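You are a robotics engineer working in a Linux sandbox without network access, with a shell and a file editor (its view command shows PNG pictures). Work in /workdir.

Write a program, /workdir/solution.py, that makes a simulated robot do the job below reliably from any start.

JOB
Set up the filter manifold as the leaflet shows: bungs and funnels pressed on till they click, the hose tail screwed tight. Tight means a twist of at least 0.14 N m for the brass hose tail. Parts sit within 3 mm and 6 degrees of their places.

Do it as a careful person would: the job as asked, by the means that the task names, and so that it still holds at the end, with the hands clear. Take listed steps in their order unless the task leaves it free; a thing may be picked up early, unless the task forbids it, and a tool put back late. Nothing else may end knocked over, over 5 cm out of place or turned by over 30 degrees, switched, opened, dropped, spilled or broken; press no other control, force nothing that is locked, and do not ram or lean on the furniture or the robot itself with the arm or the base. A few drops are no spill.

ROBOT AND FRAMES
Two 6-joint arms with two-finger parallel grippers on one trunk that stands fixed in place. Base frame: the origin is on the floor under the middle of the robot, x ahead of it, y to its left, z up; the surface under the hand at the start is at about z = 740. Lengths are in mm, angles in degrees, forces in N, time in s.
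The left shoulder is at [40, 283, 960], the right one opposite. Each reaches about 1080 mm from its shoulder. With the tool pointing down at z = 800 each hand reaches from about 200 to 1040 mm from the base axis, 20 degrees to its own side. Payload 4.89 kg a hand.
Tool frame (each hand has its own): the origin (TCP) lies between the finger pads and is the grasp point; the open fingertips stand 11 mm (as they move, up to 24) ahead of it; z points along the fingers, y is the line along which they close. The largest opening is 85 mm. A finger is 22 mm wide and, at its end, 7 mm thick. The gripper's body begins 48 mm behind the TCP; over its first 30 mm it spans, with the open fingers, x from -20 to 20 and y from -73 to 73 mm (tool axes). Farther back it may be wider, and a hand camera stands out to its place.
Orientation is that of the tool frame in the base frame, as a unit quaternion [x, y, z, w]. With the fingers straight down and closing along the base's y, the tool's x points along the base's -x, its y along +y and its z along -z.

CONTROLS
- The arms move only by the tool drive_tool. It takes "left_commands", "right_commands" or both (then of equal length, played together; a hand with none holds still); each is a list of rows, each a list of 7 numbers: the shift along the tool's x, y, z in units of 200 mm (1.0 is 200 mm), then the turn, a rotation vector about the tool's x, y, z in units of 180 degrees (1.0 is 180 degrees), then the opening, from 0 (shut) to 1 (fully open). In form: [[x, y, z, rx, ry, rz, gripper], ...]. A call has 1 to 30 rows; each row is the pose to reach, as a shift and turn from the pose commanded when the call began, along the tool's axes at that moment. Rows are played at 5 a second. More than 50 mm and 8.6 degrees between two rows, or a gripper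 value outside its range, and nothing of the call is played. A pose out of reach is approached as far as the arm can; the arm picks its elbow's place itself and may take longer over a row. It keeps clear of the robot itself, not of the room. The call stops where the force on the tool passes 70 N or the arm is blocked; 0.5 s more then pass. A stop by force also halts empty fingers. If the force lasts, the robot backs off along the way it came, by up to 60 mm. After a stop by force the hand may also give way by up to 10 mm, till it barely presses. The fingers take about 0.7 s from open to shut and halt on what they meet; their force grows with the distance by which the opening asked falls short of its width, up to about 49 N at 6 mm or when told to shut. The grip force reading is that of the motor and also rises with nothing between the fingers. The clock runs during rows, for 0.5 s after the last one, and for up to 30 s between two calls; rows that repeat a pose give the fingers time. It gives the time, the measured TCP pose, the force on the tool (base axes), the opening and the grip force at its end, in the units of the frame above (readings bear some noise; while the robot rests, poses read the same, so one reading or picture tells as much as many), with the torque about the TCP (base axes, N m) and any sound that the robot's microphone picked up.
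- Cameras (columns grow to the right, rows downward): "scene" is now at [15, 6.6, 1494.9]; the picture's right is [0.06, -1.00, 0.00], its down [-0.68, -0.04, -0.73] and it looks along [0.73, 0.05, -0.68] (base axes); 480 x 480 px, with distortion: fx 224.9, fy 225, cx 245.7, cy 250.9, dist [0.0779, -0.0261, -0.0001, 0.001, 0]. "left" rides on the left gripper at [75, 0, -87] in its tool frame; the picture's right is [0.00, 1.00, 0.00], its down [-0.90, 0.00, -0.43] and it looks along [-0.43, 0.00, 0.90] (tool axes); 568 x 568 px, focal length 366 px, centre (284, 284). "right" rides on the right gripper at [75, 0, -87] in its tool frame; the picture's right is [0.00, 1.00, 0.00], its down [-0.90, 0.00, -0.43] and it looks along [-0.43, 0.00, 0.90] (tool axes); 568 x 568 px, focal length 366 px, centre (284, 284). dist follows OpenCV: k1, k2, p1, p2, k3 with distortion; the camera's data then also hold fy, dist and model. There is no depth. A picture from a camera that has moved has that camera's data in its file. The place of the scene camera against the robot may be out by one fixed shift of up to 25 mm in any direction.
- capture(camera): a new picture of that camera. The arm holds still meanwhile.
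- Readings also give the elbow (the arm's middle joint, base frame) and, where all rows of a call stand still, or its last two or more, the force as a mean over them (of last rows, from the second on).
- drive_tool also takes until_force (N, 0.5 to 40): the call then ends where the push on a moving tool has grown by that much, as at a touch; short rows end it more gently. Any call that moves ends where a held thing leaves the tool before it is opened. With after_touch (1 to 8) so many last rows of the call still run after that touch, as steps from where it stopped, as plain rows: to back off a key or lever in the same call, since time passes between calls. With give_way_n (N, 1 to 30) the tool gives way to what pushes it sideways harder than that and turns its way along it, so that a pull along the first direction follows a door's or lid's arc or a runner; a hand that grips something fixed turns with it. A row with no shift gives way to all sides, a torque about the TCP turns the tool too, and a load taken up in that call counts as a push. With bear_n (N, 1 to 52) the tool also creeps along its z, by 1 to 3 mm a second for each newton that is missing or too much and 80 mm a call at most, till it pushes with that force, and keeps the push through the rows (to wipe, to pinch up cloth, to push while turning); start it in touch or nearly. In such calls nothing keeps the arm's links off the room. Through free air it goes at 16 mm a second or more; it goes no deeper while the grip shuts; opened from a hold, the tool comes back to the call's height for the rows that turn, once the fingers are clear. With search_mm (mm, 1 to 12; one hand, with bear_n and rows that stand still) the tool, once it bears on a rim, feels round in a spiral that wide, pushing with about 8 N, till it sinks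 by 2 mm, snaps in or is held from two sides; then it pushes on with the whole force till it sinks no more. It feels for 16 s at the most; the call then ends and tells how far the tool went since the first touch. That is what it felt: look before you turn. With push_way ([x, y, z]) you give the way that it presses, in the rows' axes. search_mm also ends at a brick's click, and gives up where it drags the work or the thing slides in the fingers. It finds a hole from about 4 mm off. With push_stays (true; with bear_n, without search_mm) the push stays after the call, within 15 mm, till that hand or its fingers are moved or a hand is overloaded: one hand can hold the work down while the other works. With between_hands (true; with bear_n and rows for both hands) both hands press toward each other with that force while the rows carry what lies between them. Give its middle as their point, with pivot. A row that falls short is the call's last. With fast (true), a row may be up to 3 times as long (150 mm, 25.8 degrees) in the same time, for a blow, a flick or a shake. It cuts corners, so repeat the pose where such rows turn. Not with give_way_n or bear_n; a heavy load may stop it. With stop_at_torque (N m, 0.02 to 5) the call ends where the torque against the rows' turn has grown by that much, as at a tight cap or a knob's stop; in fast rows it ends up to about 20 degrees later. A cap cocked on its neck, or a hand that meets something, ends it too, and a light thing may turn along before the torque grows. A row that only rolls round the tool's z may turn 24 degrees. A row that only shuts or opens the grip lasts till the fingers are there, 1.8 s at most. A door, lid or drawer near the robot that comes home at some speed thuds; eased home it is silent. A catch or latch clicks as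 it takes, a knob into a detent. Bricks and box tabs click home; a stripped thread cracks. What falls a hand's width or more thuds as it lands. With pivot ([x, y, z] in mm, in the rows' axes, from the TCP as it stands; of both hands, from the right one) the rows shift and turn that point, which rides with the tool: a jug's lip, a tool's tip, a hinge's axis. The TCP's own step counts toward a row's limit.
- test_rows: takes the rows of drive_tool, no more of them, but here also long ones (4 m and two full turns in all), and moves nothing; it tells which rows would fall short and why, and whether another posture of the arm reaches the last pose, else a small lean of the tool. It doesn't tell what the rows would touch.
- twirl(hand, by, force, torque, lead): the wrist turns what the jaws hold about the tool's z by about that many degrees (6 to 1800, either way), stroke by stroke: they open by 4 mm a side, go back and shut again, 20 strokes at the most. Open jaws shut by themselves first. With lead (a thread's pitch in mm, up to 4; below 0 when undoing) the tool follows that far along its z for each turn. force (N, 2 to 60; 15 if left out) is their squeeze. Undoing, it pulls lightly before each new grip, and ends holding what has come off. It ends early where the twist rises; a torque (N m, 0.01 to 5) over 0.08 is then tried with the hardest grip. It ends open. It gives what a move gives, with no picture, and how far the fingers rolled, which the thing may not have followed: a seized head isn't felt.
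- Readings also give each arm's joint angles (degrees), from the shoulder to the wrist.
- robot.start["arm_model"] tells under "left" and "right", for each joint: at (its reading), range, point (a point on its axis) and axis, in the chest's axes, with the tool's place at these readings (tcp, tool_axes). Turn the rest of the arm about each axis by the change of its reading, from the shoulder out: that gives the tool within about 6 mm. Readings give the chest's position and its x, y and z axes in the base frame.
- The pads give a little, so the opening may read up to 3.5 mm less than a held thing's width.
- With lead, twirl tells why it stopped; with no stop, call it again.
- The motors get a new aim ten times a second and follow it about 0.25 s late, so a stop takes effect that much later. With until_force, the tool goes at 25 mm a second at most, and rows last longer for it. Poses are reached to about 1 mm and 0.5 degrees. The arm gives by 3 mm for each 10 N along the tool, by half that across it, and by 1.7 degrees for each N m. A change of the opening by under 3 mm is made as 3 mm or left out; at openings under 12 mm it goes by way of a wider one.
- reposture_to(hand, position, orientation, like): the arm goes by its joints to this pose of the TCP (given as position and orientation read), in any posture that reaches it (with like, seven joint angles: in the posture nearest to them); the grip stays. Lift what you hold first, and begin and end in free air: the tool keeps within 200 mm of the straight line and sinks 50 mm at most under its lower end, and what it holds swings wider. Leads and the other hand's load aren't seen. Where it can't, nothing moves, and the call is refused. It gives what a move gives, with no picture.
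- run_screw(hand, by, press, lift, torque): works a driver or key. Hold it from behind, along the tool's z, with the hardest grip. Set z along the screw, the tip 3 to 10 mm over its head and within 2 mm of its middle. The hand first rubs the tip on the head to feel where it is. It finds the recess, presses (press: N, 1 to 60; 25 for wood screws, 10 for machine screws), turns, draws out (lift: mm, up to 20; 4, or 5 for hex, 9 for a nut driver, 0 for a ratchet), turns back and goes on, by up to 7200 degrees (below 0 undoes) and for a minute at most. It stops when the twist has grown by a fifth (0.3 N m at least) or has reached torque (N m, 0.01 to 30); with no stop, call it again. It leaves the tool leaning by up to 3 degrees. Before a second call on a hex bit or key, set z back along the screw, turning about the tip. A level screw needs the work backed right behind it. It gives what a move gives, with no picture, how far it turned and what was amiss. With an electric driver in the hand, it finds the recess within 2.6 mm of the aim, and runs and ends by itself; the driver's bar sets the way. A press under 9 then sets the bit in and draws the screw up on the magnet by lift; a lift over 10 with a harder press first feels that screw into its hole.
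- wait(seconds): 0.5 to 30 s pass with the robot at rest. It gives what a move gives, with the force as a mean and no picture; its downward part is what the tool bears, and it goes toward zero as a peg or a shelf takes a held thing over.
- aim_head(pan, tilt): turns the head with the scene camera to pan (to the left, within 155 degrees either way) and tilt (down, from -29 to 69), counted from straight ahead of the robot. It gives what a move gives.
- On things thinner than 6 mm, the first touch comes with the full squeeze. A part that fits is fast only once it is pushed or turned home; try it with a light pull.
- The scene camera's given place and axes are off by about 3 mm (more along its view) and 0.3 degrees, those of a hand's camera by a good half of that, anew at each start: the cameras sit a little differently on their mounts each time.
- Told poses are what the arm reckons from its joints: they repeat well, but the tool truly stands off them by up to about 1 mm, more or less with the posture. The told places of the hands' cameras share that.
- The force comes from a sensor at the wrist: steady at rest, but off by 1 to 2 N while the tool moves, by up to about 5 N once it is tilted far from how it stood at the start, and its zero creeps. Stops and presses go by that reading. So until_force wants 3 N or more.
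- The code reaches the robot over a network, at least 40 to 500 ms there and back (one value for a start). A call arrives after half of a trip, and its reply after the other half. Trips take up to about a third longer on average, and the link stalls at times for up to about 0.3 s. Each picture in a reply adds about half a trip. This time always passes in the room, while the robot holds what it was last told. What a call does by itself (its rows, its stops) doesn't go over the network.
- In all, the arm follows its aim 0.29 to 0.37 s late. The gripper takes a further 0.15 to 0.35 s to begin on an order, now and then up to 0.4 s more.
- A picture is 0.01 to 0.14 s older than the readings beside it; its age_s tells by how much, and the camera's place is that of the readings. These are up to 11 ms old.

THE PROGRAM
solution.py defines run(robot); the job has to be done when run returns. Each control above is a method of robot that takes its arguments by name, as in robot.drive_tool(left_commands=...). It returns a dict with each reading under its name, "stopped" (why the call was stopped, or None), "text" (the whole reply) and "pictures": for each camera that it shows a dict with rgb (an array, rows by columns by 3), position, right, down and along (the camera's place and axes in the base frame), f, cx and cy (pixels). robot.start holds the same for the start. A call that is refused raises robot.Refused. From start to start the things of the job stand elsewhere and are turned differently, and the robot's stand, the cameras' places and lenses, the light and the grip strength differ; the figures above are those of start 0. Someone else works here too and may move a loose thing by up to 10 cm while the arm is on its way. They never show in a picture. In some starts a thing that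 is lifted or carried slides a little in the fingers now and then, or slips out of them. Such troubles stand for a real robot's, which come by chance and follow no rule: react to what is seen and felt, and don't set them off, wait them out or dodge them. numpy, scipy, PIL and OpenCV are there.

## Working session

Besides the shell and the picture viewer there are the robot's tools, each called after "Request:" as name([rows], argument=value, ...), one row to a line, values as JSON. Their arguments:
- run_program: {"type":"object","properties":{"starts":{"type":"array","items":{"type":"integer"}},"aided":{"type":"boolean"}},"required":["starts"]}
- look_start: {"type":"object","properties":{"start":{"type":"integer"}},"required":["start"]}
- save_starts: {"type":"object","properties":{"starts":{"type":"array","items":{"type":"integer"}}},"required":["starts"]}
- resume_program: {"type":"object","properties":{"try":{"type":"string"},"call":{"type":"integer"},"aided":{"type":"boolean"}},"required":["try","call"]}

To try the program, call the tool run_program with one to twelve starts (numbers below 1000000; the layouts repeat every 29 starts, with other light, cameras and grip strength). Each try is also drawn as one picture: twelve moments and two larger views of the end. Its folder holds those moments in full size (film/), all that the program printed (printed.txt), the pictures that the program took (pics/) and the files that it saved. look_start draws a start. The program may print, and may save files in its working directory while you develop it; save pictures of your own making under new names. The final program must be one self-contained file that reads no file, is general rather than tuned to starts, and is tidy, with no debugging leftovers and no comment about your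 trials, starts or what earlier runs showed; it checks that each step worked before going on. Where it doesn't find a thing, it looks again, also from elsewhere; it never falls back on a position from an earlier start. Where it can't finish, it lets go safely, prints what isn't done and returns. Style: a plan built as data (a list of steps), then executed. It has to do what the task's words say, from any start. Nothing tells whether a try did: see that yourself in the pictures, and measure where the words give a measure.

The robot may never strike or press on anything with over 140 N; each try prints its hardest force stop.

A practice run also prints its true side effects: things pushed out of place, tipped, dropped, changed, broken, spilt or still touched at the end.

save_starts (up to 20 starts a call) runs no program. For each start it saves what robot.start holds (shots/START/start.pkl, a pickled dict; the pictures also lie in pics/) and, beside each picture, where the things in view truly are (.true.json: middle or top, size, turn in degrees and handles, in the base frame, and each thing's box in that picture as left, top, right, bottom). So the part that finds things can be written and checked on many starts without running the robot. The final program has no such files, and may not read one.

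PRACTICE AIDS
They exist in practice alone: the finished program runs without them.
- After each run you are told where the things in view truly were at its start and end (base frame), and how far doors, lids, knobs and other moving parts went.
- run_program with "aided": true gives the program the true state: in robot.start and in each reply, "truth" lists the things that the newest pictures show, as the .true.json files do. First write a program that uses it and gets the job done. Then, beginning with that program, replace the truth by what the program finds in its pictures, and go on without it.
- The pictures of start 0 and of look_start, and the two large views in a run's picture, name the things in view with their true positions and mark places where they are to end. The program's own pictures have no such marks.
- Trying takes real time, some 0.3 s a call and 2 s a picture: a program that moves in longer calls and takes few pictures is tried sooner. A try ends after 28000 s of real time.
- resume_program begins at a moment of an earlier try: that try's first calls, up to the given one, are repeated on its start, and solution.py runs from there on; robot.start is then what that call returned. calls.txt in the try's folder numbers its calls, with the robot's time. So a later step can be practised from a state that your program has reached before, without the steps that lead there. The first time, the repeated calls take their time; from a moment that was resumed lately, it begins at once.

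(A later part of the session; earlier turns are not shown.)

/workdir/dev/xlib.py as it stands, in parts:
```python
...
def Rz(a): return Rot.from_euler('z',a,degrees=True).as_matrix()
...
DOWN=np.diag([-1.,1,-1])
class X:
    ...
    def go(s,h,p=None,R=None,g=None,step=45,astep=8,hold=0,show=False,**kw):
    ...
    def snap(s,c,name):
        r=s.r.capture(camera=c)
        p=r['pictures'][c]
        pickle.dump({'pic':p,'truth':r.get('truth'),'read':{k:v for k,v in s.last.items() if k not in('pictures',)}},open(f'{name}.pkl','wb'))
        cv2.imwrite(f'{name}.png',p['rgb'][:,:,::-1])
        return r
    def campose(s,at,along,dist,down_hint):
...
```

View /workdir/tmp/m.png

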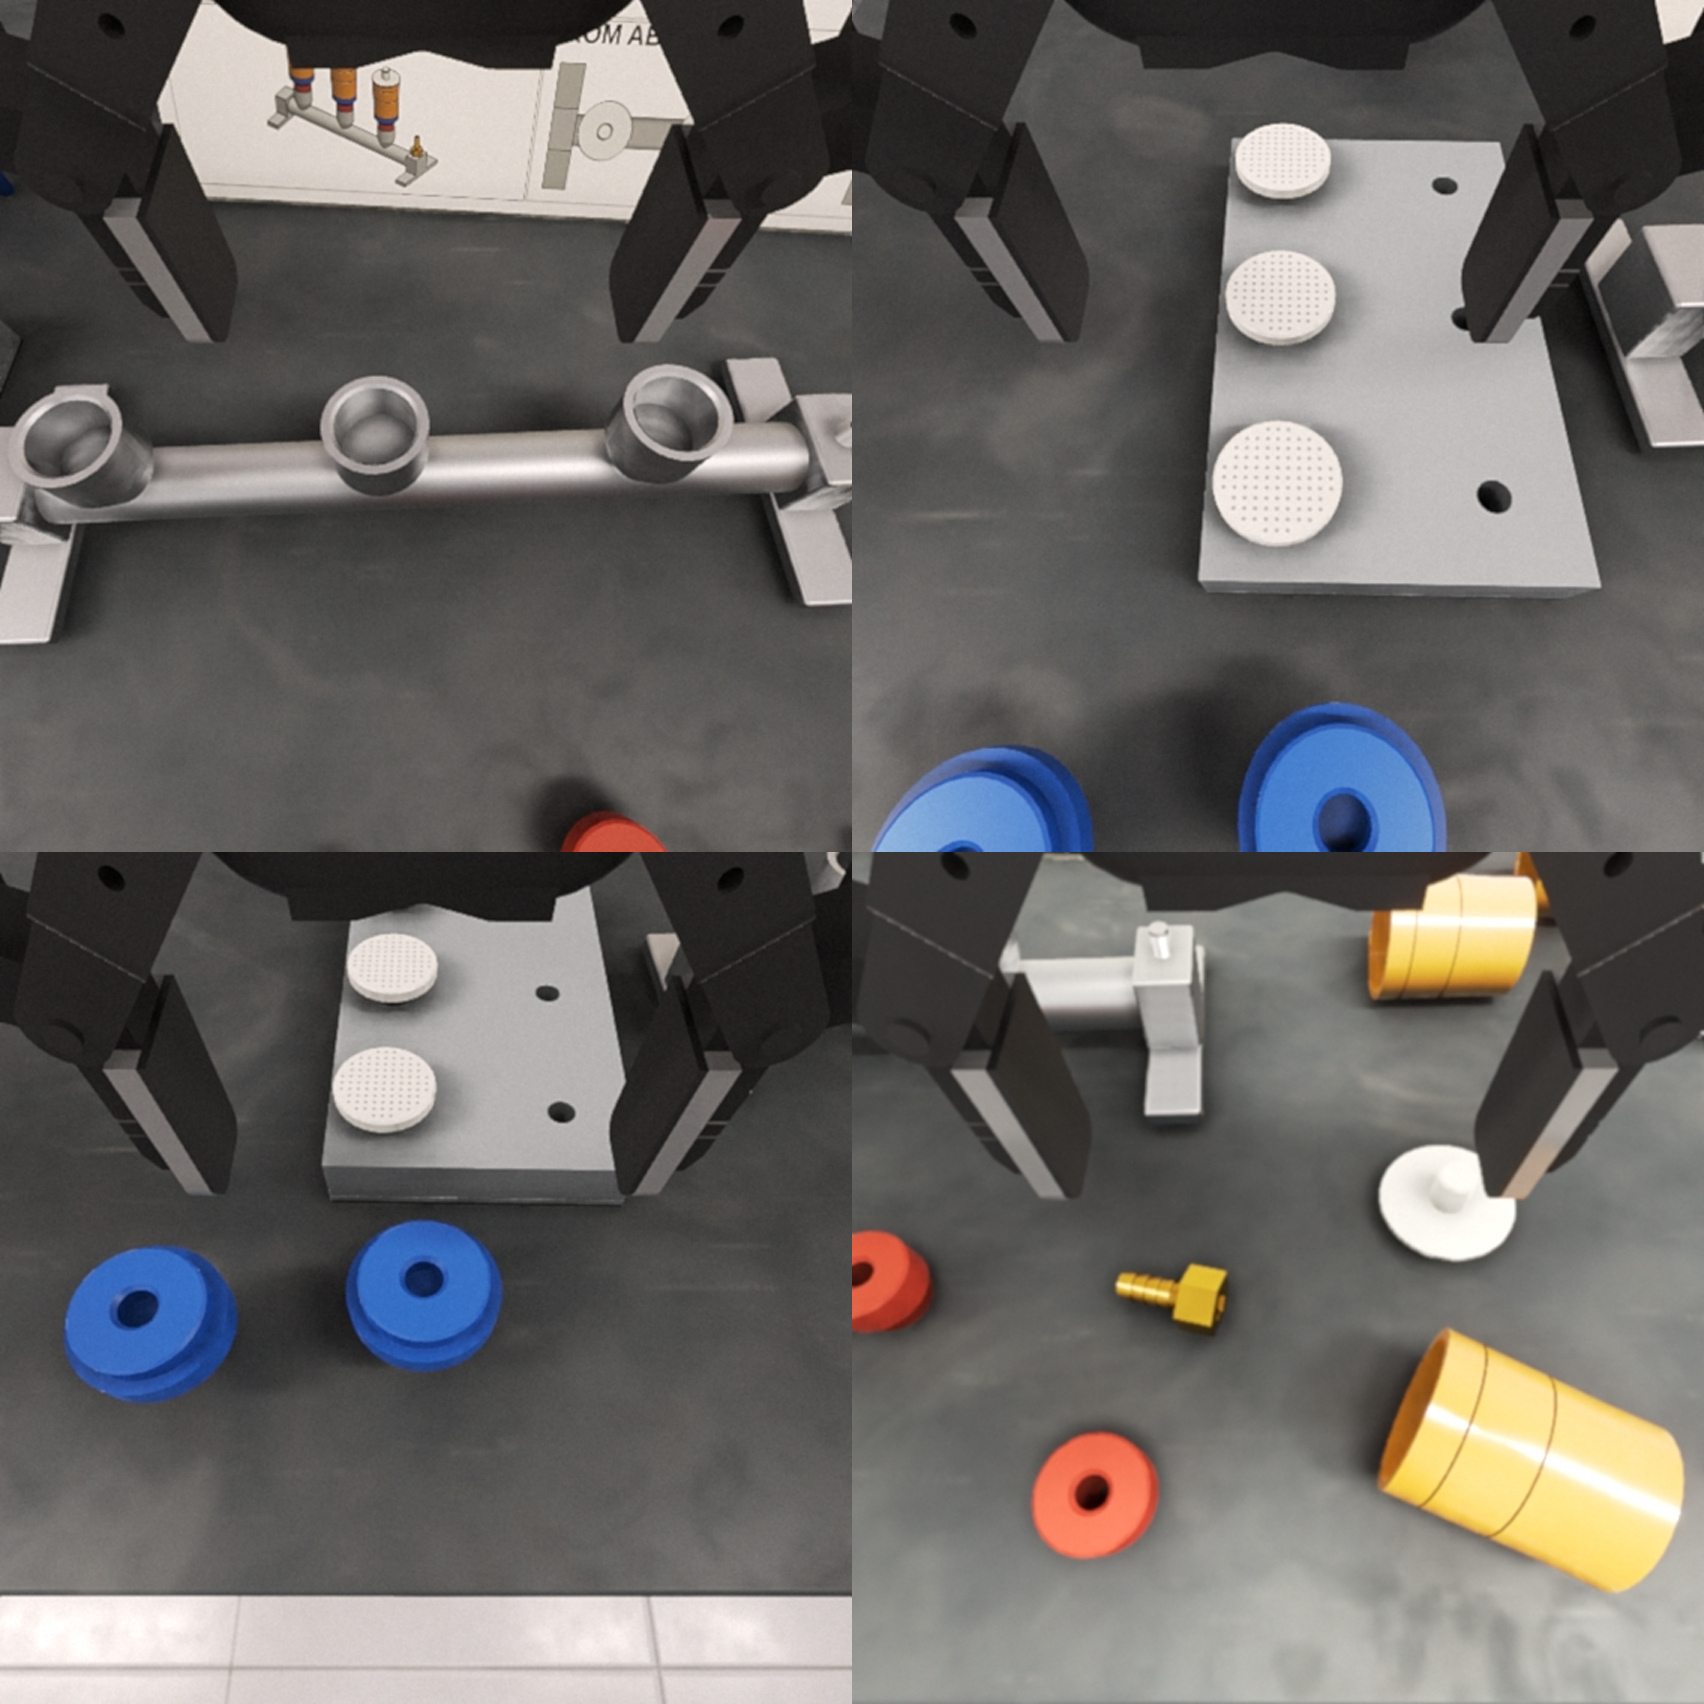

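```bash
cd /workdir; cat > dev/e2.py <<'E'
def run(robot):
    x=X(robot)
    # left lifts things, right looks from the side
    SHOW=np.array([620,60,1000.])
    def side(name,zc,d=135):
        p,R=x.campose(SHOW+[0,0,zc],[0.35,1,0],d+40,[0,0,1])
        x.go('right',p,R); x.snap('right',name)
    x.go('right',[560,-250,1050],DOWN)
    x.go('left',[694,397,900],DOWN,g=75)
    x.go('left',[694,397,785])
    x.go('left',g=0,show=True)
    x.snap('left','b_held')
    x.go('left',[694,397,1000])
    x.go('left',SHOW,Rz(-70)@DOWN)
    side('b_side',-25)
    x.go('left',[694,397,1000],DOWN)
    x.go('left',[694,397,795])
    x.go('left',[694,397,780],until_force=4,show=True)
    x.go('left',g=75)
    x.go('left',[694,397,900])
    x.snap('left','b_back')
    x.go('left',[784,413,900],g=60)
    x.go('left',[784,413,791])
    x.go('left',g=0)
    x.snap('left','d_held')
    x.go('left',[784,413,1000])
    x.go('left',SHOW,Rz(-70)@DOWN)
    side('d_side',-15)
    x.go('left',[784,413,1000],DOWN)
    x.go('left',[784,413,800])
    x.go('left',[784,413,785],until_force=4)
    x.go('left',g=60)
    x.go('left',[784,413,900])
    x.go('left',[714,114,900],g=60)
    x.go('left',[714,114,772])
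    x.go('left',g=0)
    x.snap('left','r_held')
    x.go('left',[714,114,1000])
    x.go('left',SHOW,Rz(-70)@DOWN)
    side('r_side',-15)
    x.go('left',[714,114,1000],DOWN)
    x.go('left',[714,114,780])
    x.go('left',[714,114,765],until_force=4)
    x.go('left',g=60)
    x.go('left',[714,114,900])
    x.go('left',[600,300,1000],g=85)
    # right lifts the lid, left looks
    SHOW=np.array([620,-60,1000.])
    def side2(name,zc,al=[0.35,-1,0],d=135):
        p,R=x.campose(SHOW+[0,0,zc],al,d+40,[0,0,1])
        x.go('left',p,R); x.snap('left',name)
    x.go('right',[779,-203,950],DOWN,g=40)
    x.go('right',[779,-203,774])
    x.go('right',g=0)
    x.snap('right','l_held')
    x.go('right',[779,-203,1000])
    x.go('right',SHOW,Rz(70)@DOWN)
    side2('l_side',-20)
    side2('l_under',-20,[0.35,-1,0.5])
    x.go('right',[779,-203,1000],DOWN)
    x.go('right',[779,-203,782])
    x.go('right',[779,-203,765],until_force=4)
    x.go('right',g=40)
    x.go('right',[779,-203,900])
E
cat dev/xlib.py dev/e2.py > solution.py; python3 -c "
exec(open('dev/xlib.py').read())
print(X.campose(None,[620,60,975],[0.35,1,0],175,[0,0,1]))"
```

```text
(array([ 5.98772342e+02, -6.50450263e-01,  1.00548300e+03]), array([[-0.14155516, -0.94385836,  0.29847161],
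       [-0.40444331,  0.33035042,  0.85277602],
       [-0.9035    ,  0.        , -0.4285    ]]))
```

```bash
cd /workdir; sed -i 's/Rz(-70)/Rz(-109)/g; s/Rz(70)/Rz(109)/; s/d+40/d+55/' dev/e2.py; cat dev/xlib.py dev/e2.py > solution.py
```

```text
(no output)
```

Request:
run_program(starts=[0], aided=true)

```text
start 0: the program ran to its end; ended at 107 s after 57 calls; force stops 0; side effects: none; picture: runs/005_start0/film.png
truly, at the start (base frame, mm): steel manifold middle [876.0, 88.0, 779.0], turned -87.0 degrees; blue filter base middle [694.0, 397.0, 765.0], turned 48.0 degrees; white support disc middle [784.0, 413.0, 776.0], turned -91.0 degrees; funnel lid middle [772.0, -388.0, 753.0], turned -123.0 degrees; blue filter base middle [683.0, 487.0, 765.0], turned -50.0 degrees; white support disc middle [859.0, 412.0, 776.0], turned -91.0 degrees; funnel lid middle [779.0, -203.0, 753.0], turned -156.0 degrees; blue filter base middle [1072.0, 349.0, 765.0], turned -131.0 degrees; white support disc middle [934.0, 411.0, 776.0], turned -91.0 degrees; funnel lid middle [909.0, -350.0, 753.0], turned -20.0 degrees; red bung middle [714.0, 114.0, 753.0], turned 111.0 degrees; amber funnel middle [672.0, -205.0, 767.0], turned -115.0 degrees; red bung middle [735.0, 24.0, 753.0], turned -131.0 degrees; amber funnel middle [926.0, -216.0, 767.0], turned -89.0 degrees; red bung middle [660.0, -73.0, 753.0], turned -70.0 degrees; amber funnel middle [994.0, -307.0, 767.0], turned 87.0 degrees
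truly, at the end (base frame, mm): steel manifold middle [876.0, 88.0, 779.0], turned -87.0 degrees; funnel lid middle [772.0, -388.0, 753.0], turned -123.0 degrees; white support disc middle [859.0, 412.0, 776.0], turned -91.0 degrees; funnel lid middle [779.0, -203.0, 753.0], turned -156.0 degrees; blue filter base middle [1072.0, 349.0, 765.0], turned -131.0 degrees; white support disc middle [934.0, 411.0, 776.0], turned -91.0 degrees; funnel lid middle [909.0, -350.0, 753.0], turned -20.0 degrees; amber funnel middle [672.0, -205.0, 767.0], turned -115.0 degrees; red bung middle [735.0, 24.0, 753.0], turned -131.0 degrees; amber funnel middle [926.0, -216.0, 767.0], turned -89.0 degrees; red bung middle [660.0, -73.0, 753.0], turned -70.0 degrees; amber funnel middle [994.0, -307.0, 767.0], turned 87.0 degrees; brass hose tail middle [733.0, -89.0, 751.0], turned 167.0 degrees; leaflet middle [1145.0, 23.0, 873.0], turned -94.0 degrees
[-0.7  0.  -0.1] 0.1 F [-0.1, -0.2, -0.1] T [0.01, -0.01, 0.01] open 28.8 47.9 None [] t 68.5
go left [714. 114. 780.] err [ 0.3 -0.5  0.1] 0.0 F [0.0, 0.1, 0.5] T [-0.01, 0.03, 0.01] open 28.8 47.4 None [] t 70.4
go left [714. 114. 765.] err [ 0.6 -0.7  7.1] 0.1 F [0.3, -0.1, 1.1] T [-0.03, 0.02, 0.03] open 29.3 48.0 stopped in row 1 (left hand): the force on the tool changed by as much as was asked; the commanded pose now lies on the row's line, as far along as the tool got [] t 71.9
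go left [714.6 113.3 772.1] err [-0.1  0.   0. ] 0.0 F [0.7, 0.2, 0.3] T [-0.04, 0.12, 0.02] open 60.7 0.0 None [] t 73.6
go left [714. 114. 900.] err [-1.1  0.5 -0.1] 0.1 F [0.6, 0.2, 0.0] T [-0.04, 0.09, -0.02] open 60.7 0.1 None [] t 75.1
go left [ 600.  300. 1000.] err [-0.7  0.5 -0.4] 0.3 F [0.3, -0.1, -0.1] T [0.03, 0.05, -0.02] open 85.2 0.1 None [] t 77.2
go right [ 779. -203.  950.] err [ 0.3 -0.4 -0.2] 0.2 F [-0.4, -0.3, 0.0] T [0.03, -0.07, 0.0] open 40.3 0.1 None [] t 80.5
go right [ 779. -203.  774.] err [0.1 0.6 0.1] 0.2 F [0.4, -0.4, 0.3] T [0.06, 0.04, 0.02] open 40.3 0.0 None [] t 82.1
go right [ 779.1 -202.4  774.1] err [0.  0.  0.3] 0.1 F [0.0, -0.3, 0.9] T [0.05, 0.0, 0.02] open 16.1 48.5 None [] t 84.0
go right [ 779. -203. 1000.] err [-0.3 -0.6 -0.7] 0.1 F [-0.3, -0.1, -0.6] T [0.02, -0.05, 0.0] open 16.1 48.9 None [] t 86.4
go right [ 620.  -60. 1000.] err [1.2 0.8 0.8] 0.5 F [-0.3, -0.8, -0.8] T [0.12, -0.04, 0.02] open 16.1 49.0 None [] t 90.2
go left [ 593.8   14.8 1010.5] err [-0.2 -0.   0.6] 0.0 F [0.7, 1.9, 0.2] T [0.08, 0.11, -0.09] open 85.2 0.1 None [] t 93.5
go left [592.   19.9 973.7] err [ 0.7  0.3 -0. ] 0.1 F [0.5, 1.7, 1.0] T [0.35, 0.13, -0.04] open 85.2 0.0 None [] t 95.7
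go right [ 779. -203. 1000.] err [-0.2  0.5 -0.6] 0.5 F [-0.1, -0.8, -1.2] T [0.11, 0.0, 0.02] open 16.1 49.0 None [] t 99.7
go right [ 779. -203.  782.] err [ 1.1 -1.   0. ] 0.2 F [-0.1, 0.1, 0.1] T [0.0, -0.02, 0.02] open 16.1 49.3 None [] t 101.8
go right [ 779. -203.  765.] err [0.5 0.1 9.4] 0.1 F [-0.1, -0.7, 1.8] T [0.1, -0.04, 0.02] open 16.1 49.0 stopped in row 1 (right hand): the force on the tool changed by as much as was asked; the commanded pose now lies on the row's line, as far along as the tool got [] t 103.3
go right [ 779.5 -202.9  774.4] err [0. 0. 0.] 0.1 F [-0.4, -0.7, 0.3] T [0.1, -0.06, 0.02] open 40.3 0.0 None [] t 105.0
go right [ 779. -203.  900.] err [-0.3 -0.2 -0.4] 0.0 F [-0.3, 0.0, -0.3] T [-0.01, -0.05, 0.01] open 40.3 0.1 None [] t 106.5
```

```bash
cd /workdir/runs/005_start0; cut -c1-260 printed.txt | head -70; python3 -c "
import cv2,numpy as np
ims=[cv2.imread(n+'.png')[::-1,::-1] for n in ['b_held','d_held','r_held','l_held','b_side','d_side','r_side','l_side','l_under']]
cv2.imwrite('/workdir/tmp/m.png',np.vstack([np.hstack(ims[i:i+3]) for i in (0,3,6)]))
"
```

```text
go right [ 560. -250. 1050.] err [-0.1  1.  -0.1] 0.1 F [-0.2, -0.2, -0.3] T [0.03, -0.06, 0.0] open 85.2 0.0 None [] t 1.4
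go left [694. 397. 900.] err [ 0.1  0.  -0.3] 0.3 F [0.5, 0.1, 0.3] T [-0.02, 0.05, 0.01] open 75.1 0.0 None [] t 3.5
go left [694. 397. 785.] err [ 0.7 -0.3  0.1] 0.1 F [0.0, 0.2, 0.3] T [-0.05, 0.02, 0.03] open 75.1 0.0 None [] t 5.0
go left [694.7 396.7 785.1] err [0.  0.  0.2] 0.2 F [0.3, 0.7, 0.3] T [-0.1, 0.06, 0.02] open 51.6 48.9 None [] t 7.3
time_s: 7.3
left_position: [694.7, 396.7, 785.3]
left_orientation: [0.0, 1.0, 0.0, 0.0]
left_wrist_force: [0.3, 0.7, 0.3]
left_mean force: [0.06, 0.23, 0.31]
left_ft_torque: [-0.1, 0.06, 0.02]
left_opening: 51.6
left_grasp_force: 48.9
left_joint angles: [-10.1, 35.4, 0.0, 100.1, 135.4, 90.0, -10.1]
left_elbow: [302.8, 455.9, 1307.0]
right_position: [560.0, -249.6, 1049.8]
right_orientation: [0.0, 1.0, 0.001, 0.0]
right_wrist_force: [-0.4, -0.2, -0.4]
right_mean force: [-0.49, -0.14, -0.37]
right_ft_torque: [0.04, -0.08, 0.0]
right_opening: 85.2
right_grasp_force: 0.1
right_joint angles: [4.1, 4.0, 0.0, 99.6, 103.6, 89.9, 4.1]
right_elbow: [89.0, -411.0, 1384.0]
left joints allow a turn about the tool's z of: [160.0, -180.0]
chest position: [0.0, 0.0, 959.9]
chest axes: [[1.0, 0.0, 0.0], [0.0, 1.0, 0.0], [0.0, 0.0, 1.0]]
head pan, tilt: [3.7, 43.0]
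go left [ 694.  397. 1000.] err [-0.1  0.2  0.5] 0.0 F [0.4, 0.5, -0.7] T [-0.08, 0.07, -0.02] open 51.6 48.3 None [] t 9.6
go left [ 620.   60. 1000.] err [ 0.1 -0.2  0.1] 0.3 F [-0.2, 0.9, -0.3] T [-0.15, 0.01, -0.01] open 51.6 48.8 None [] t 13.2
go right [ 593.8  -14.8 1005.5] err [-0.8 -0.1  0. ] 0.1 F [0.5, 0.4, -0.1] T [-0.02, -0.02, -0.06] open 85.2 0.1 None [] t 16.6
go left [ 694.  397. 1000.] err [ 0.  -0.3  0.1] 0.3 F [0.7, -0.1, 0.0] T [0.01, 0.11, -0.01] open 51.6 48.3 None [] t 20.7
go left [694. 397. 795.] err [ 1.1  0.4 -0.5] 0.2 F [0.3, 0.2, -0.1] T [0.0, 0.07, 0.01] open 51.6 48.4 None [] t 22.5
go left [694. 397. 780.] err [-0.1  0.3  5.1] 0.0 F [0.2, -0.1, 0.9] T [0.01, 0.04, 0.01] open 51.6 48.8 stopped in row 1 (left hand): the force on the tool changed by as much as was asked; the commanded pose now lies on the row's line, as far along as the too
time_s: 24.1
left_position: [693.9, 397.3, 785.1]
left_orientation: [0.002, 1.0, 0.0, -0.001]
left_wrist_force: [0.2, -0.1, 0.9]
left_ft_torque: [0.01, 0.04, 0.01]
left_opening: 51.6
left_grasp_force: 48.8
left_joint angles: [-10.2, 35.3, 0.0, 100.2, 135.3, 90.0, -10.4]
left_elbow: [303.0, 456.0, 1307.1]
right_position: [593.0, -15.2, 1005.5]
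right_orientation: [-0.489, 0.688, 0.309, 0.437]
right_wrist_force: [0.6, 0.2, -0.4]
right_ft_torque: [0.01, -0.01, -0.04]
right_opening: 85.2
right_grasp_force: 0.0
right_joint angles: [7.8, 23.7, 0.0, 118.5, 186.2, 36.4, -39.9]
right_elbow: [228.8, -390.0, 1349.0]
left joints allow a turn about the tool's z of: [160.0, -180.0]
chest position: [0.0, 0.0, 959.9]
chest axes: [[1.0, 0.0, 0.0], [0.0, 1.0, 0.0], [0.0, 0.0, 1.0]]
head pan, tilt: [3.7, 43.0]
stopped in row 1 (left hand): the force on the tool changed by as much as was asked; the commanded pose now lies on the row's line, as far along as the tool got
go left [693.9 397.3 785.1] err [-0.1  0.   0. ] 0.1 F [0.1, 0.4, 0.1] T [-0.04, 0.04, 0.01] open 74.9 0.0 None [] t 25.8
go left [694. 397. 900.] err [-0.4  0.4 -0.1] 0.1 F [0.7, -0.1, -0.4] T [0.0, 0.13, -0.02] open 74.9 0.1 None [] t 27.2
go left [784. 413. 900.] err [-0.5 -0.2  0.2] 0.3 F [0.3, 0.4, 0.1] T [-0.06, 0.06, -0.01] open 60.0 0.1 None [] t 29.1
go left [784. 413. 791.] err [0.8 0.4 0. ] 0.1 F [0.1, 0.3, 0.2] T [-0.05, 0.04, 0.0] open 60.0 0.0 None [] t 30.6
go left [784.8 413.4 791. ] err [0.  0.  0.2] 0.1 F [-0.5, 0.3, 0.7] T [-0.03, -0.04, 0.0] open 41.3 48.5 None [] t 32.8
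go left [ 784.  413. 1000.] err [-0.9  0.1  0.4] 0.1 F [0.4, 0.6, -0.2] T [-0.09, 0.07, -0.03] open 41.3 48.5 None [] t 35.0
go left [ 620.   60. 1000.] err [ 1.  -0.8 -2.3] 0.6 F [0.4, 0.9, 0.5] T [-0.1, 0.07, 0.0] open 41.3 48.7 None [] t 38.7
go right [ 593.8  -14.8 1015.5] err [0.5 0.3 0.4] 0.1 F [0.5, 0.5, -0.7] T [0.05, -0.04, -0.08] open 85.2 0.0 None [] t 39.8
go left [ 784.  413. 1000.] err [ 2.1 -0.9  0.3] 0.3 F [-0.2, 0.2, -0.2] T [-0.05, -0.03, 0.0] open 41.3 48.2 None [] t 44.1
go left [784. 413. 800.] err [-0.1  0.   0.3] 0.2 F [-0.1, 0.4, 0.2] T [-0.07, 0.01, 0.0] open 41.3 47.9 None [] t 46.0
go left [784. 413. 785.] err [0.1 0.3 6.2] 0.1 F [-0.5, -0.1, 1.4] T [-0.05, -0.01, 0.0] open 41.3 48.7 stopped in row 1 (left hand): the force on the tool changed by as much as was asked; the commanded pose now lies on the row's line, as far along as the tool
go left [784.1 413.3 791.2] err [ 0.  -0.1  0. ] 0.0 F [-0.2, -0.1, 0.4] T [-0.01, -0.01, 0.01] open 60.5 0.0 None [] t 49.4
go left [784. 413. 900.] err [ 0.   0.2 -0.1] 0.0 F [0.0, 0.4, 0.0] T [-0.05, 0.04, -0.01] open 60.5 0.0 None [] t 50.9
go left [714. 114. 900.] err [-1.  -0.2 -0.2] 0.1 F [0.6, 0.3, 0.4] T [-0.04, 0.11, -0.01] open 60.5 0.0 None [] t 53.4
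go left [714. 114. 772.] err [ 0.5  0.1 -0.6] 0.1 F [0.2, 0.6, 0.3] T [-0.09, 0.02, 0.0] open 60.7 0.1 None [] t 54.9
```

View /workdir/tmp/m.png

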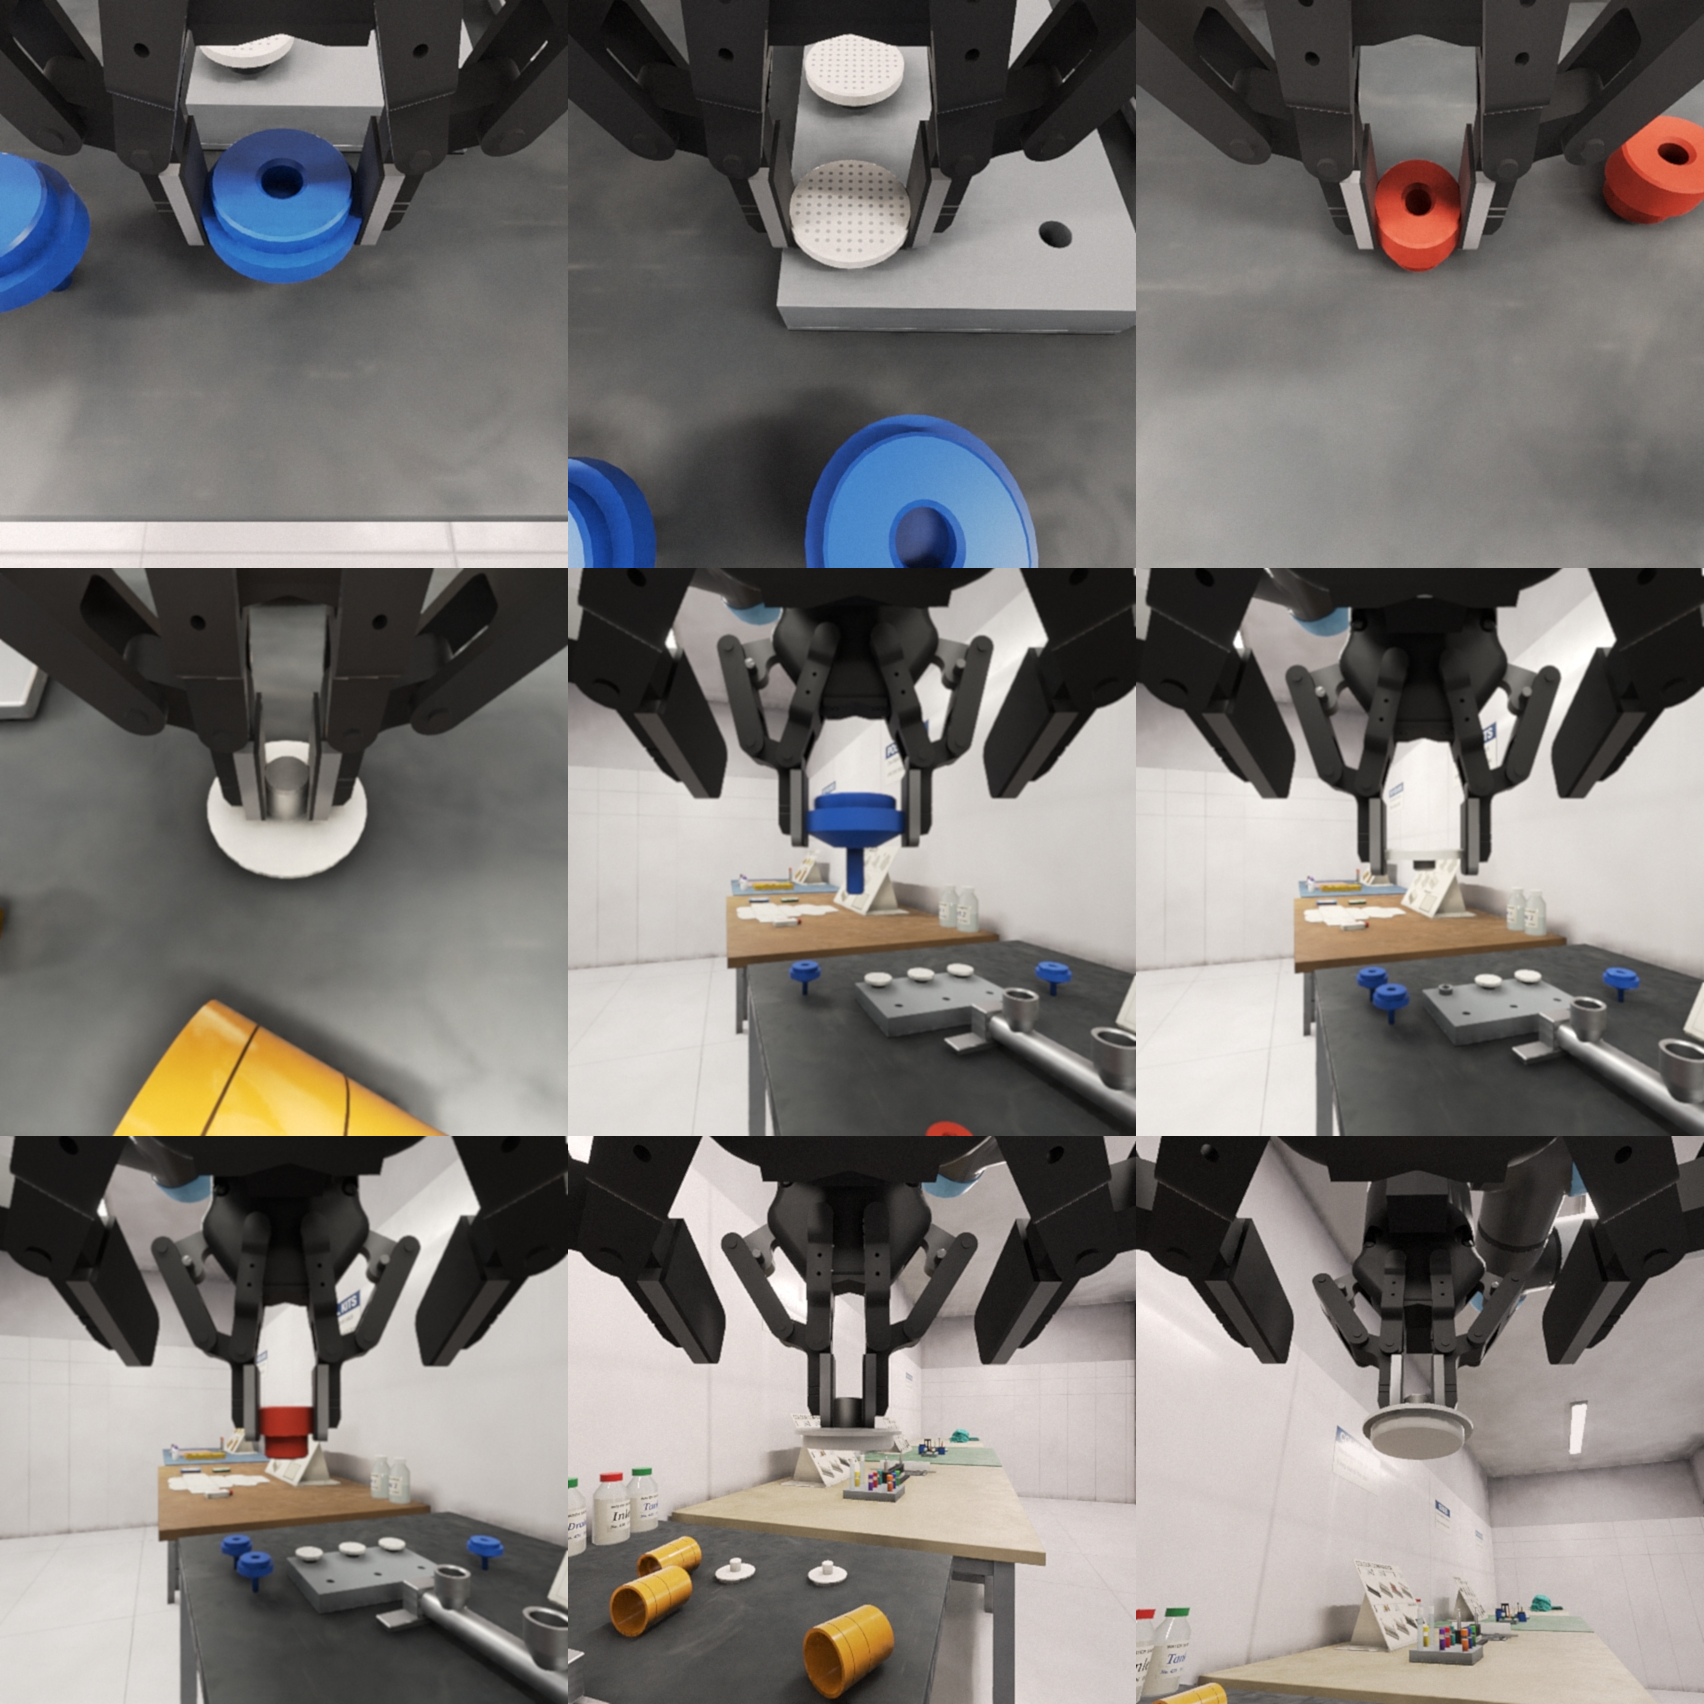

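```bash
cd /workdir; cat > dev/view.py <<'E'
import numpy as np, cv2, pickle
def proj(p,P):
    d=np.asarray(P,float)-p['position']
    z=d@p['along']
    return np.stack([p['f']*(d@p['right'])/z+p['cx'],p['f']*(d@p['down'])/z+p['cy']],-1)
def rect(p,o,u,v,ru,rv,s=10,grid=5,gain=1):
    a=np.arange(ru[0],ru[1],1/s);b=np.arange(rv[1],rv[0],-1/s)
    A,B=np.meshgrid(a,b)
    P=np.array(o)+A[...,None]*np.array(u)+B[...,None]*np.array(v)
    q=proj(p,P).astype(np.float32)-0.5
    im=cv2.remap(np.ascontiguousarray(p['rgb'][:,:,::-1]),q[...,0],q[...,1],cv2.INTER_CUBIC)
    im=(255*(im/255.)**(1/gain)).astype(np.uint8)
    ov=im.copy()
    for x in range(int(np.ceil(ru[0]/grid))*grid,int(ru[1]),grid):
        c=int((x-ru[0])*s);cv2.line(ov,(c,0),(c,im.shape[0]),(0,255,0) if x%10==0 else (0,140,0),1)
    for y in range(int(np.ceil(rv[0]/grid))*grid,int(rv[1]),grid):
        c=int((rv[1]-y)*s);cv2.line(ov,(0,c),(im.shape[1],c),(0,255,0) if y%10==0 else (0,140,0),1)
    im=cv2.addWeighted(im,.7,ov,.3,0)
    for x in range(int(np.ceil(ru[0]/10))*10,int(ru[1]),10): cv2.putText(im,str(x),(int((x-ru[0])*s),12),0,.4,(255,0,255),1)
    for y in range(int(np.ceil(rv[0]/10))*10,int(rv[1]),10): cv2.putText(im,str(y),(0,int((rv[1]-y)*s)),0,.4,(255,0,255),1)
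    return im
E
cd runs/005_start0; python3 -c "
import sys; sys.path.insert(0,'/workdir/dev')
from view import *
ims=[]
for n,h in [('b_side','left'),('d_side','left'),('r_side','left'),('l_side','right')]:
    d=pickle.load(open(n+'.pkl','rb'));p=d['pic'];o=d['read'][h+'_position'];print(n,o,p['position'],d['read'][h+'_opening'])
    ims.append(rect(p,o,p['right'],[0,0,1],(-42,42),(-52,22),gain=1.3 if n[0] in 'br' else .7))
cv2.imwrite('/workdir/tmp/m.png',np.vstack([np.hstack(ims[:2]),np.hstack(ims[2:])]))
"
```

```text
b_side [620.2, 60.2, 1000.0] [ 556.9 -119.4  974.3] 51.6
d_side [621.1, 59.5, 997.5] [ 557.7 -118.9  984.7] 41.3
r_side [620.4, 60.6, 999.5] [ 557.7 -118.9  984.5] 28.8
l_side [621.1, -59.6, 1000.7] [556.2 119.8 980.6] 16.1
```

View /workdir/tmp/m.png

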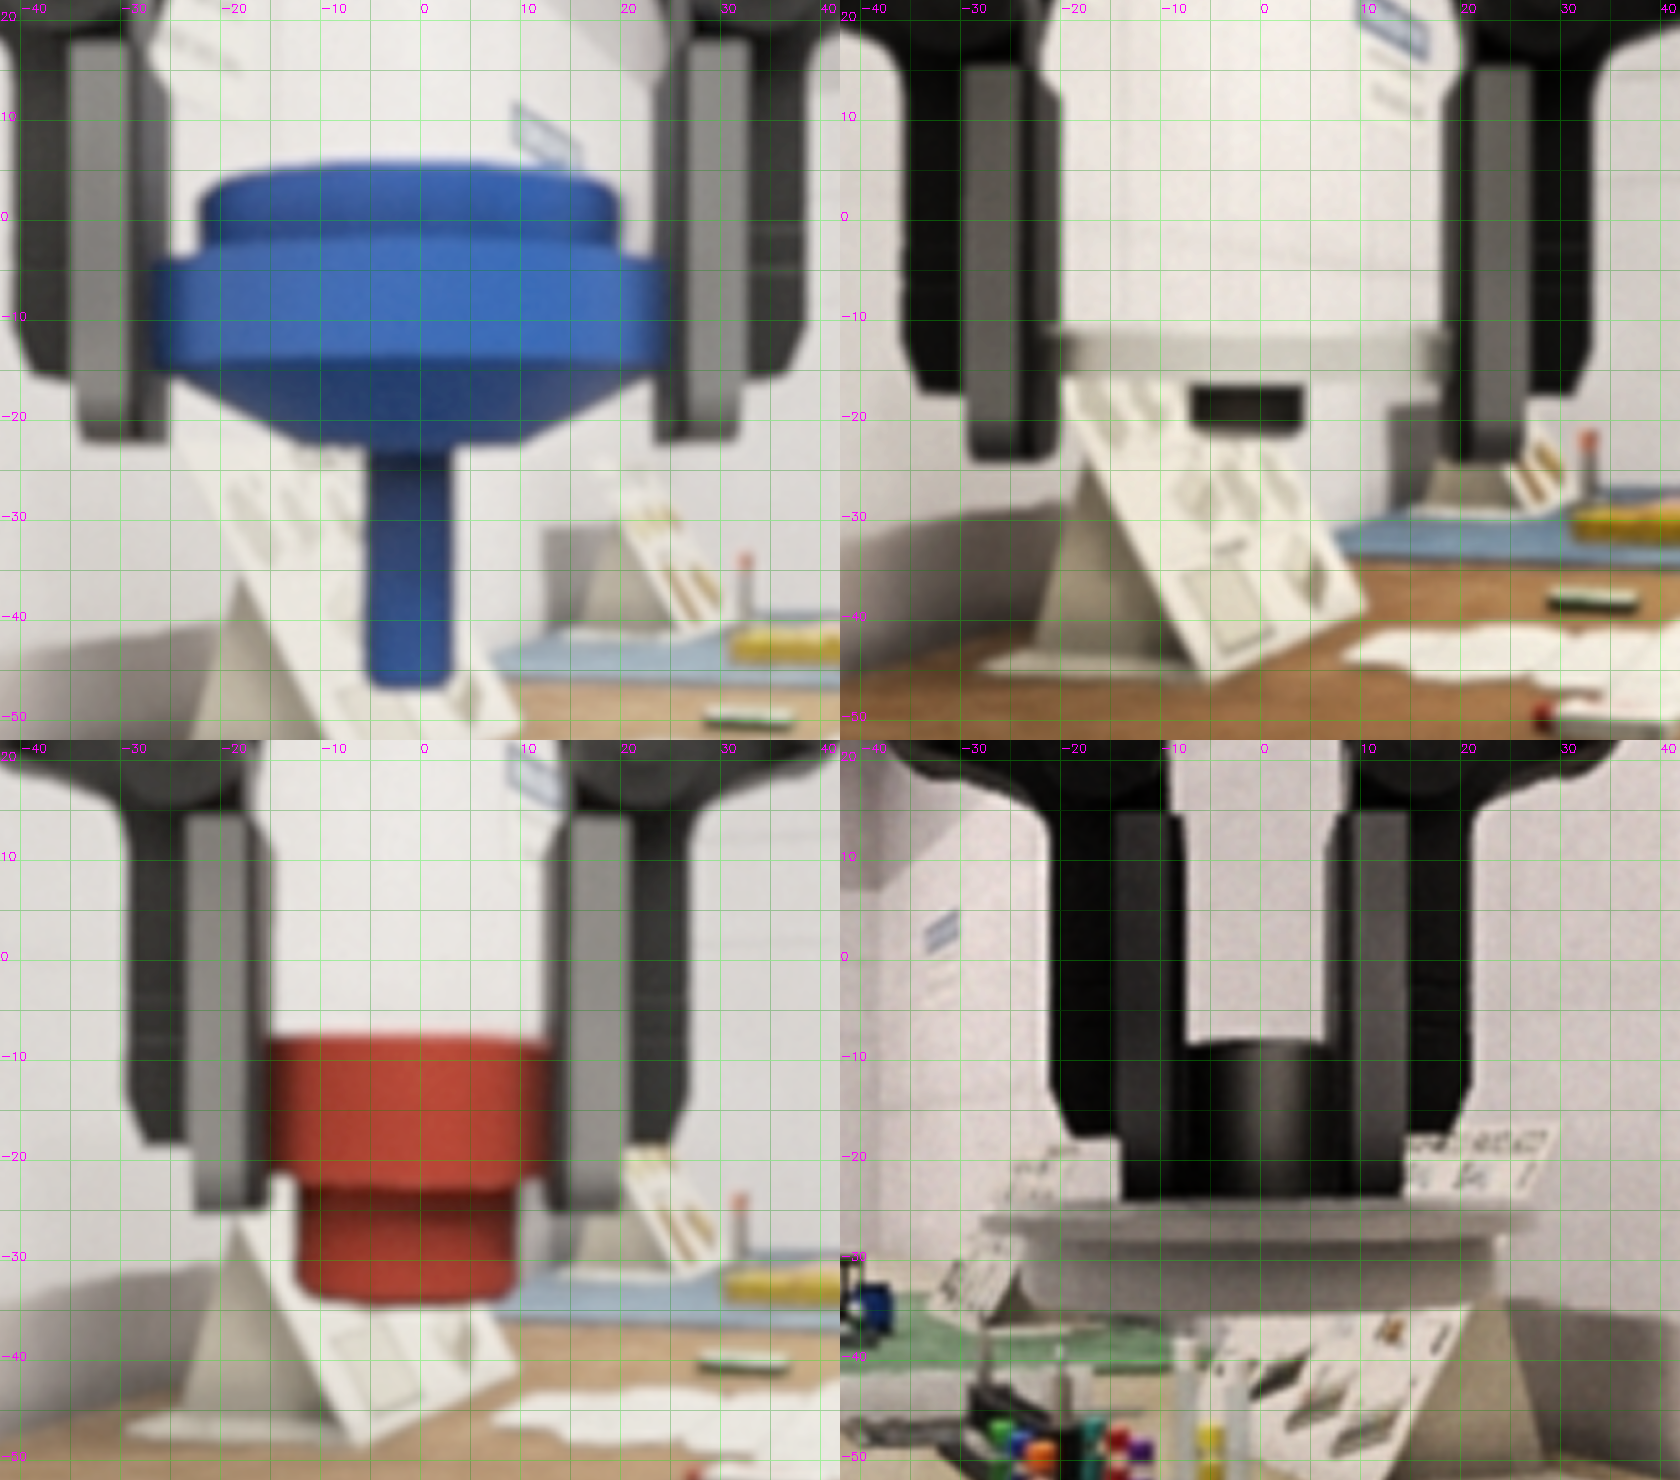

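```bash
cd /workdir; cat > dev/e3.py <<'E'
def run(robot):
    x=X(robot)
    x.go('left',[600,350,1050],DOWN)
    def top(h,name,at,dist,yaw=0):
        p,R=x.campose(at,[0,0,-1],dist,Rz(yaw)@[1,0,0])
        x.go(h,p,R); x.snap(h,name)
    top('right','t_top',[733,-89,751],150)
    top('right','f_top',[672,-205,767],190)
    top('right','m_top',[884,-76,790],150)
    # lift the funnel and show both ends
    x.go('right',[672,-205,900],Rz(63)@DOWN,g=85)
    x.go('right',[672,-205,774])
    x.go('right',g=0)
    x.snap('right','f_held')
    x.go('right',[672,-205,1000])
    SHOW=np.array([620,-60,1000.])
    def side2(name,zc,al=[0.35,-1,0],d=200):
        p,R=x.campose(SHOW+[0,0,zc],al,d,[0,0,1])
        x.go('left',p,R); x.snap('left',name)
    x.go('right',SHOW,Rz(109)@DOWN)
    side2('f_end1',-7)
    side2('f_end1b',-7,[0.35,-1,0.4])
    x.go('left',[560,200,1000])
    x.go('right',SHOW,Rz(19)@DOWN)
    x.go('right',SHOW,Rz(-71)@DOWN)
    side2('f_end2',-7,d=260)
    side2('f_end2b',-7,[0.35,-1,0.4],d=230)
    x.go('left',[560,250,1000])
    x.go('right',SHOW,Rz(19)@DOWN)
    x.go('right',[672,-205,1000],Rz(63)@DOWN)
    x.go('right',[672,-205,782])
    x.go('right',[672,-205,765],until_force=4)
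    x.go('right',g=85)
    x.go('right',[672,-205,900])
    x.go('right',[733,-89,900],Rz(77)@DOWN,g=45)
    x.snap('right','t_pre')
    x.go('right',[732,-95,768])
    x.go('right',g=0)
    x.snap('right','t_held')
    x.go('right',[732,-95,1000])
    x.go('right',SHOW,Rz(109)@DOWN)
    side2('t_end1',-17,d=170)
    side2('t_end1b',-17,[0.35,-1,0.5],d=170)
    x.go('left',[560,200,1000])
    x.go('right',SHOW,Rz(19)@DOWN)
    side2('t_side',-17,[0.35,-1,0.3],d=190)
    x.go('left',[560,200,1000])
    x.go('right',SHOW,Rz(-71)@DOWN)
    side2('t_end2',-17,d=230)
    x.go('left',[560,250,1000])
    x.go('right',SHOW,Rz(19)@DOWN)
    x.go('right',[732,-95,1000],Rz(77)@DOWN)
    x.go('right',[732,-95,776])
    x.go('right',[732,-95,760],until_force=4)
    x.go('right',g=45)
    x.go('right',[732,-95,900])
    x.go('right',[600,-350,1000],DOWN,g=85)
    x.go('left',[700,100,1000],DOWN)
    top('left','m_top2',[876,88,818],330)
    top('left','m_top3',[876,100,818],150)
    p,R=x.campose([880,-30,800],[1,0,-0.25],260,[0,0,1]); x.go('left',p+[0,0,60],R); x.go('left',p,R); x.snap('left','m_side')
    p,R=x.campose([870,190,800],[1,0,-0.25],260,[0,0,1]); x.go('left',p,R); x.snap('left','m_side2')
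    x.go('left',p+[0,0,100],R)
E
cat dev/xlib.py dev/e3.py > solution.py;  python3 -c "
exec(open('dev/xlib.py').read())
print(X.campose(None,[880,-30,800],[1,0,-0.25],260,[0,0,1]))
print(X.campose(None,[733,-89,751],[0,0,-1],150,[1,0,0]))
import sys; sys.path.insert(0,'/workdir/dev')
from view import *
p=pickle.load(open('runs/004_start0/a7.pkl','rb'))['pic']
cv2.imwrite('tmp/m.png',rect(p,[700,-150,767],[1,0,0],[0,1,0],(-90,90),(-110,100),s=5))
"
```

```text
(array([742.59168417, -30.        , 865.77323615]), array([[-0.634837  ,  0.        ,  0.77259723],
       [ 0.        ,  1.        ,  0.        ],
       [-0.77259723,  0.        , -0.634837  ]]))
(array([763.483, -89.   , 790.258]), array([[-0.9035,  0.    , -0.4285],
       [ 0.    ,  1.    ,  0.    ],
       [ 0.4285,  0.    , -0.9035]]))
```

View /workdir/tmp/m.png

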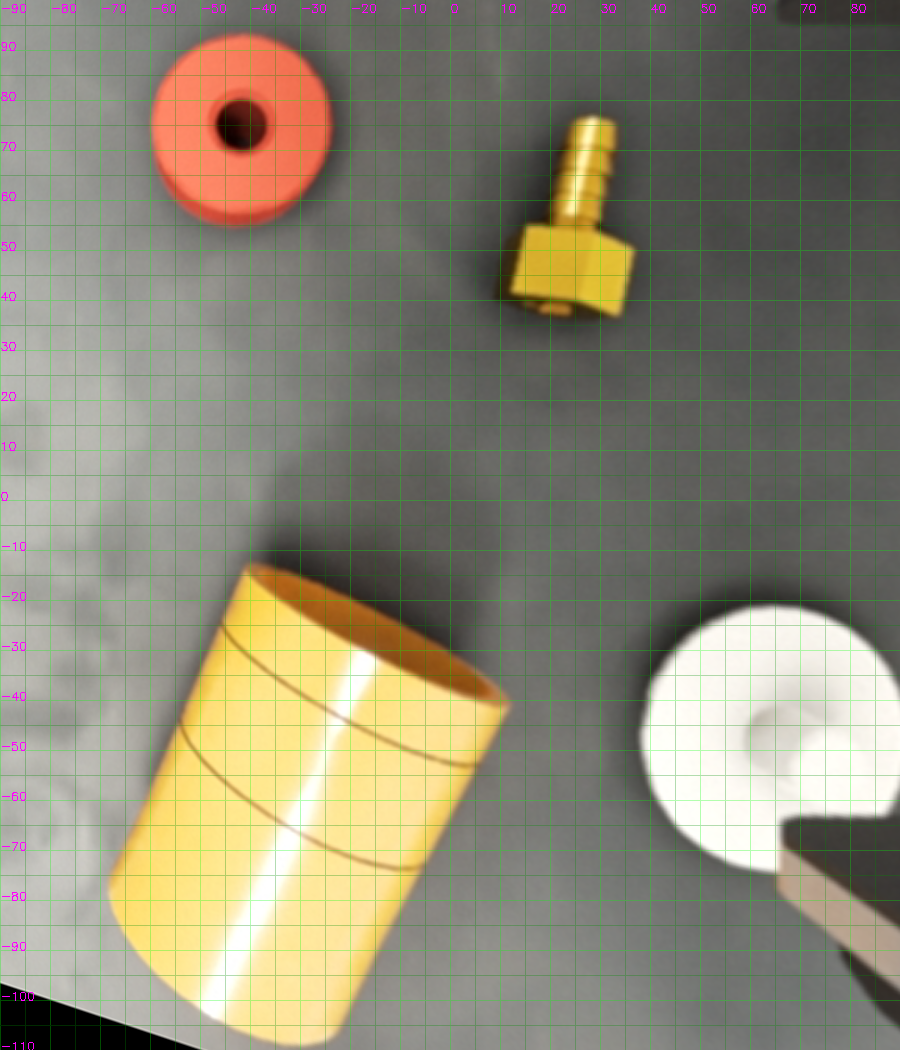

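```bash
cd /workdir; sed -i 's/\[732,-95,/[730.5,-99.5,/g' dev/e3.py; cat dev/xlib.py dev/e3.py > solution.py
```

```text
(no output)
```

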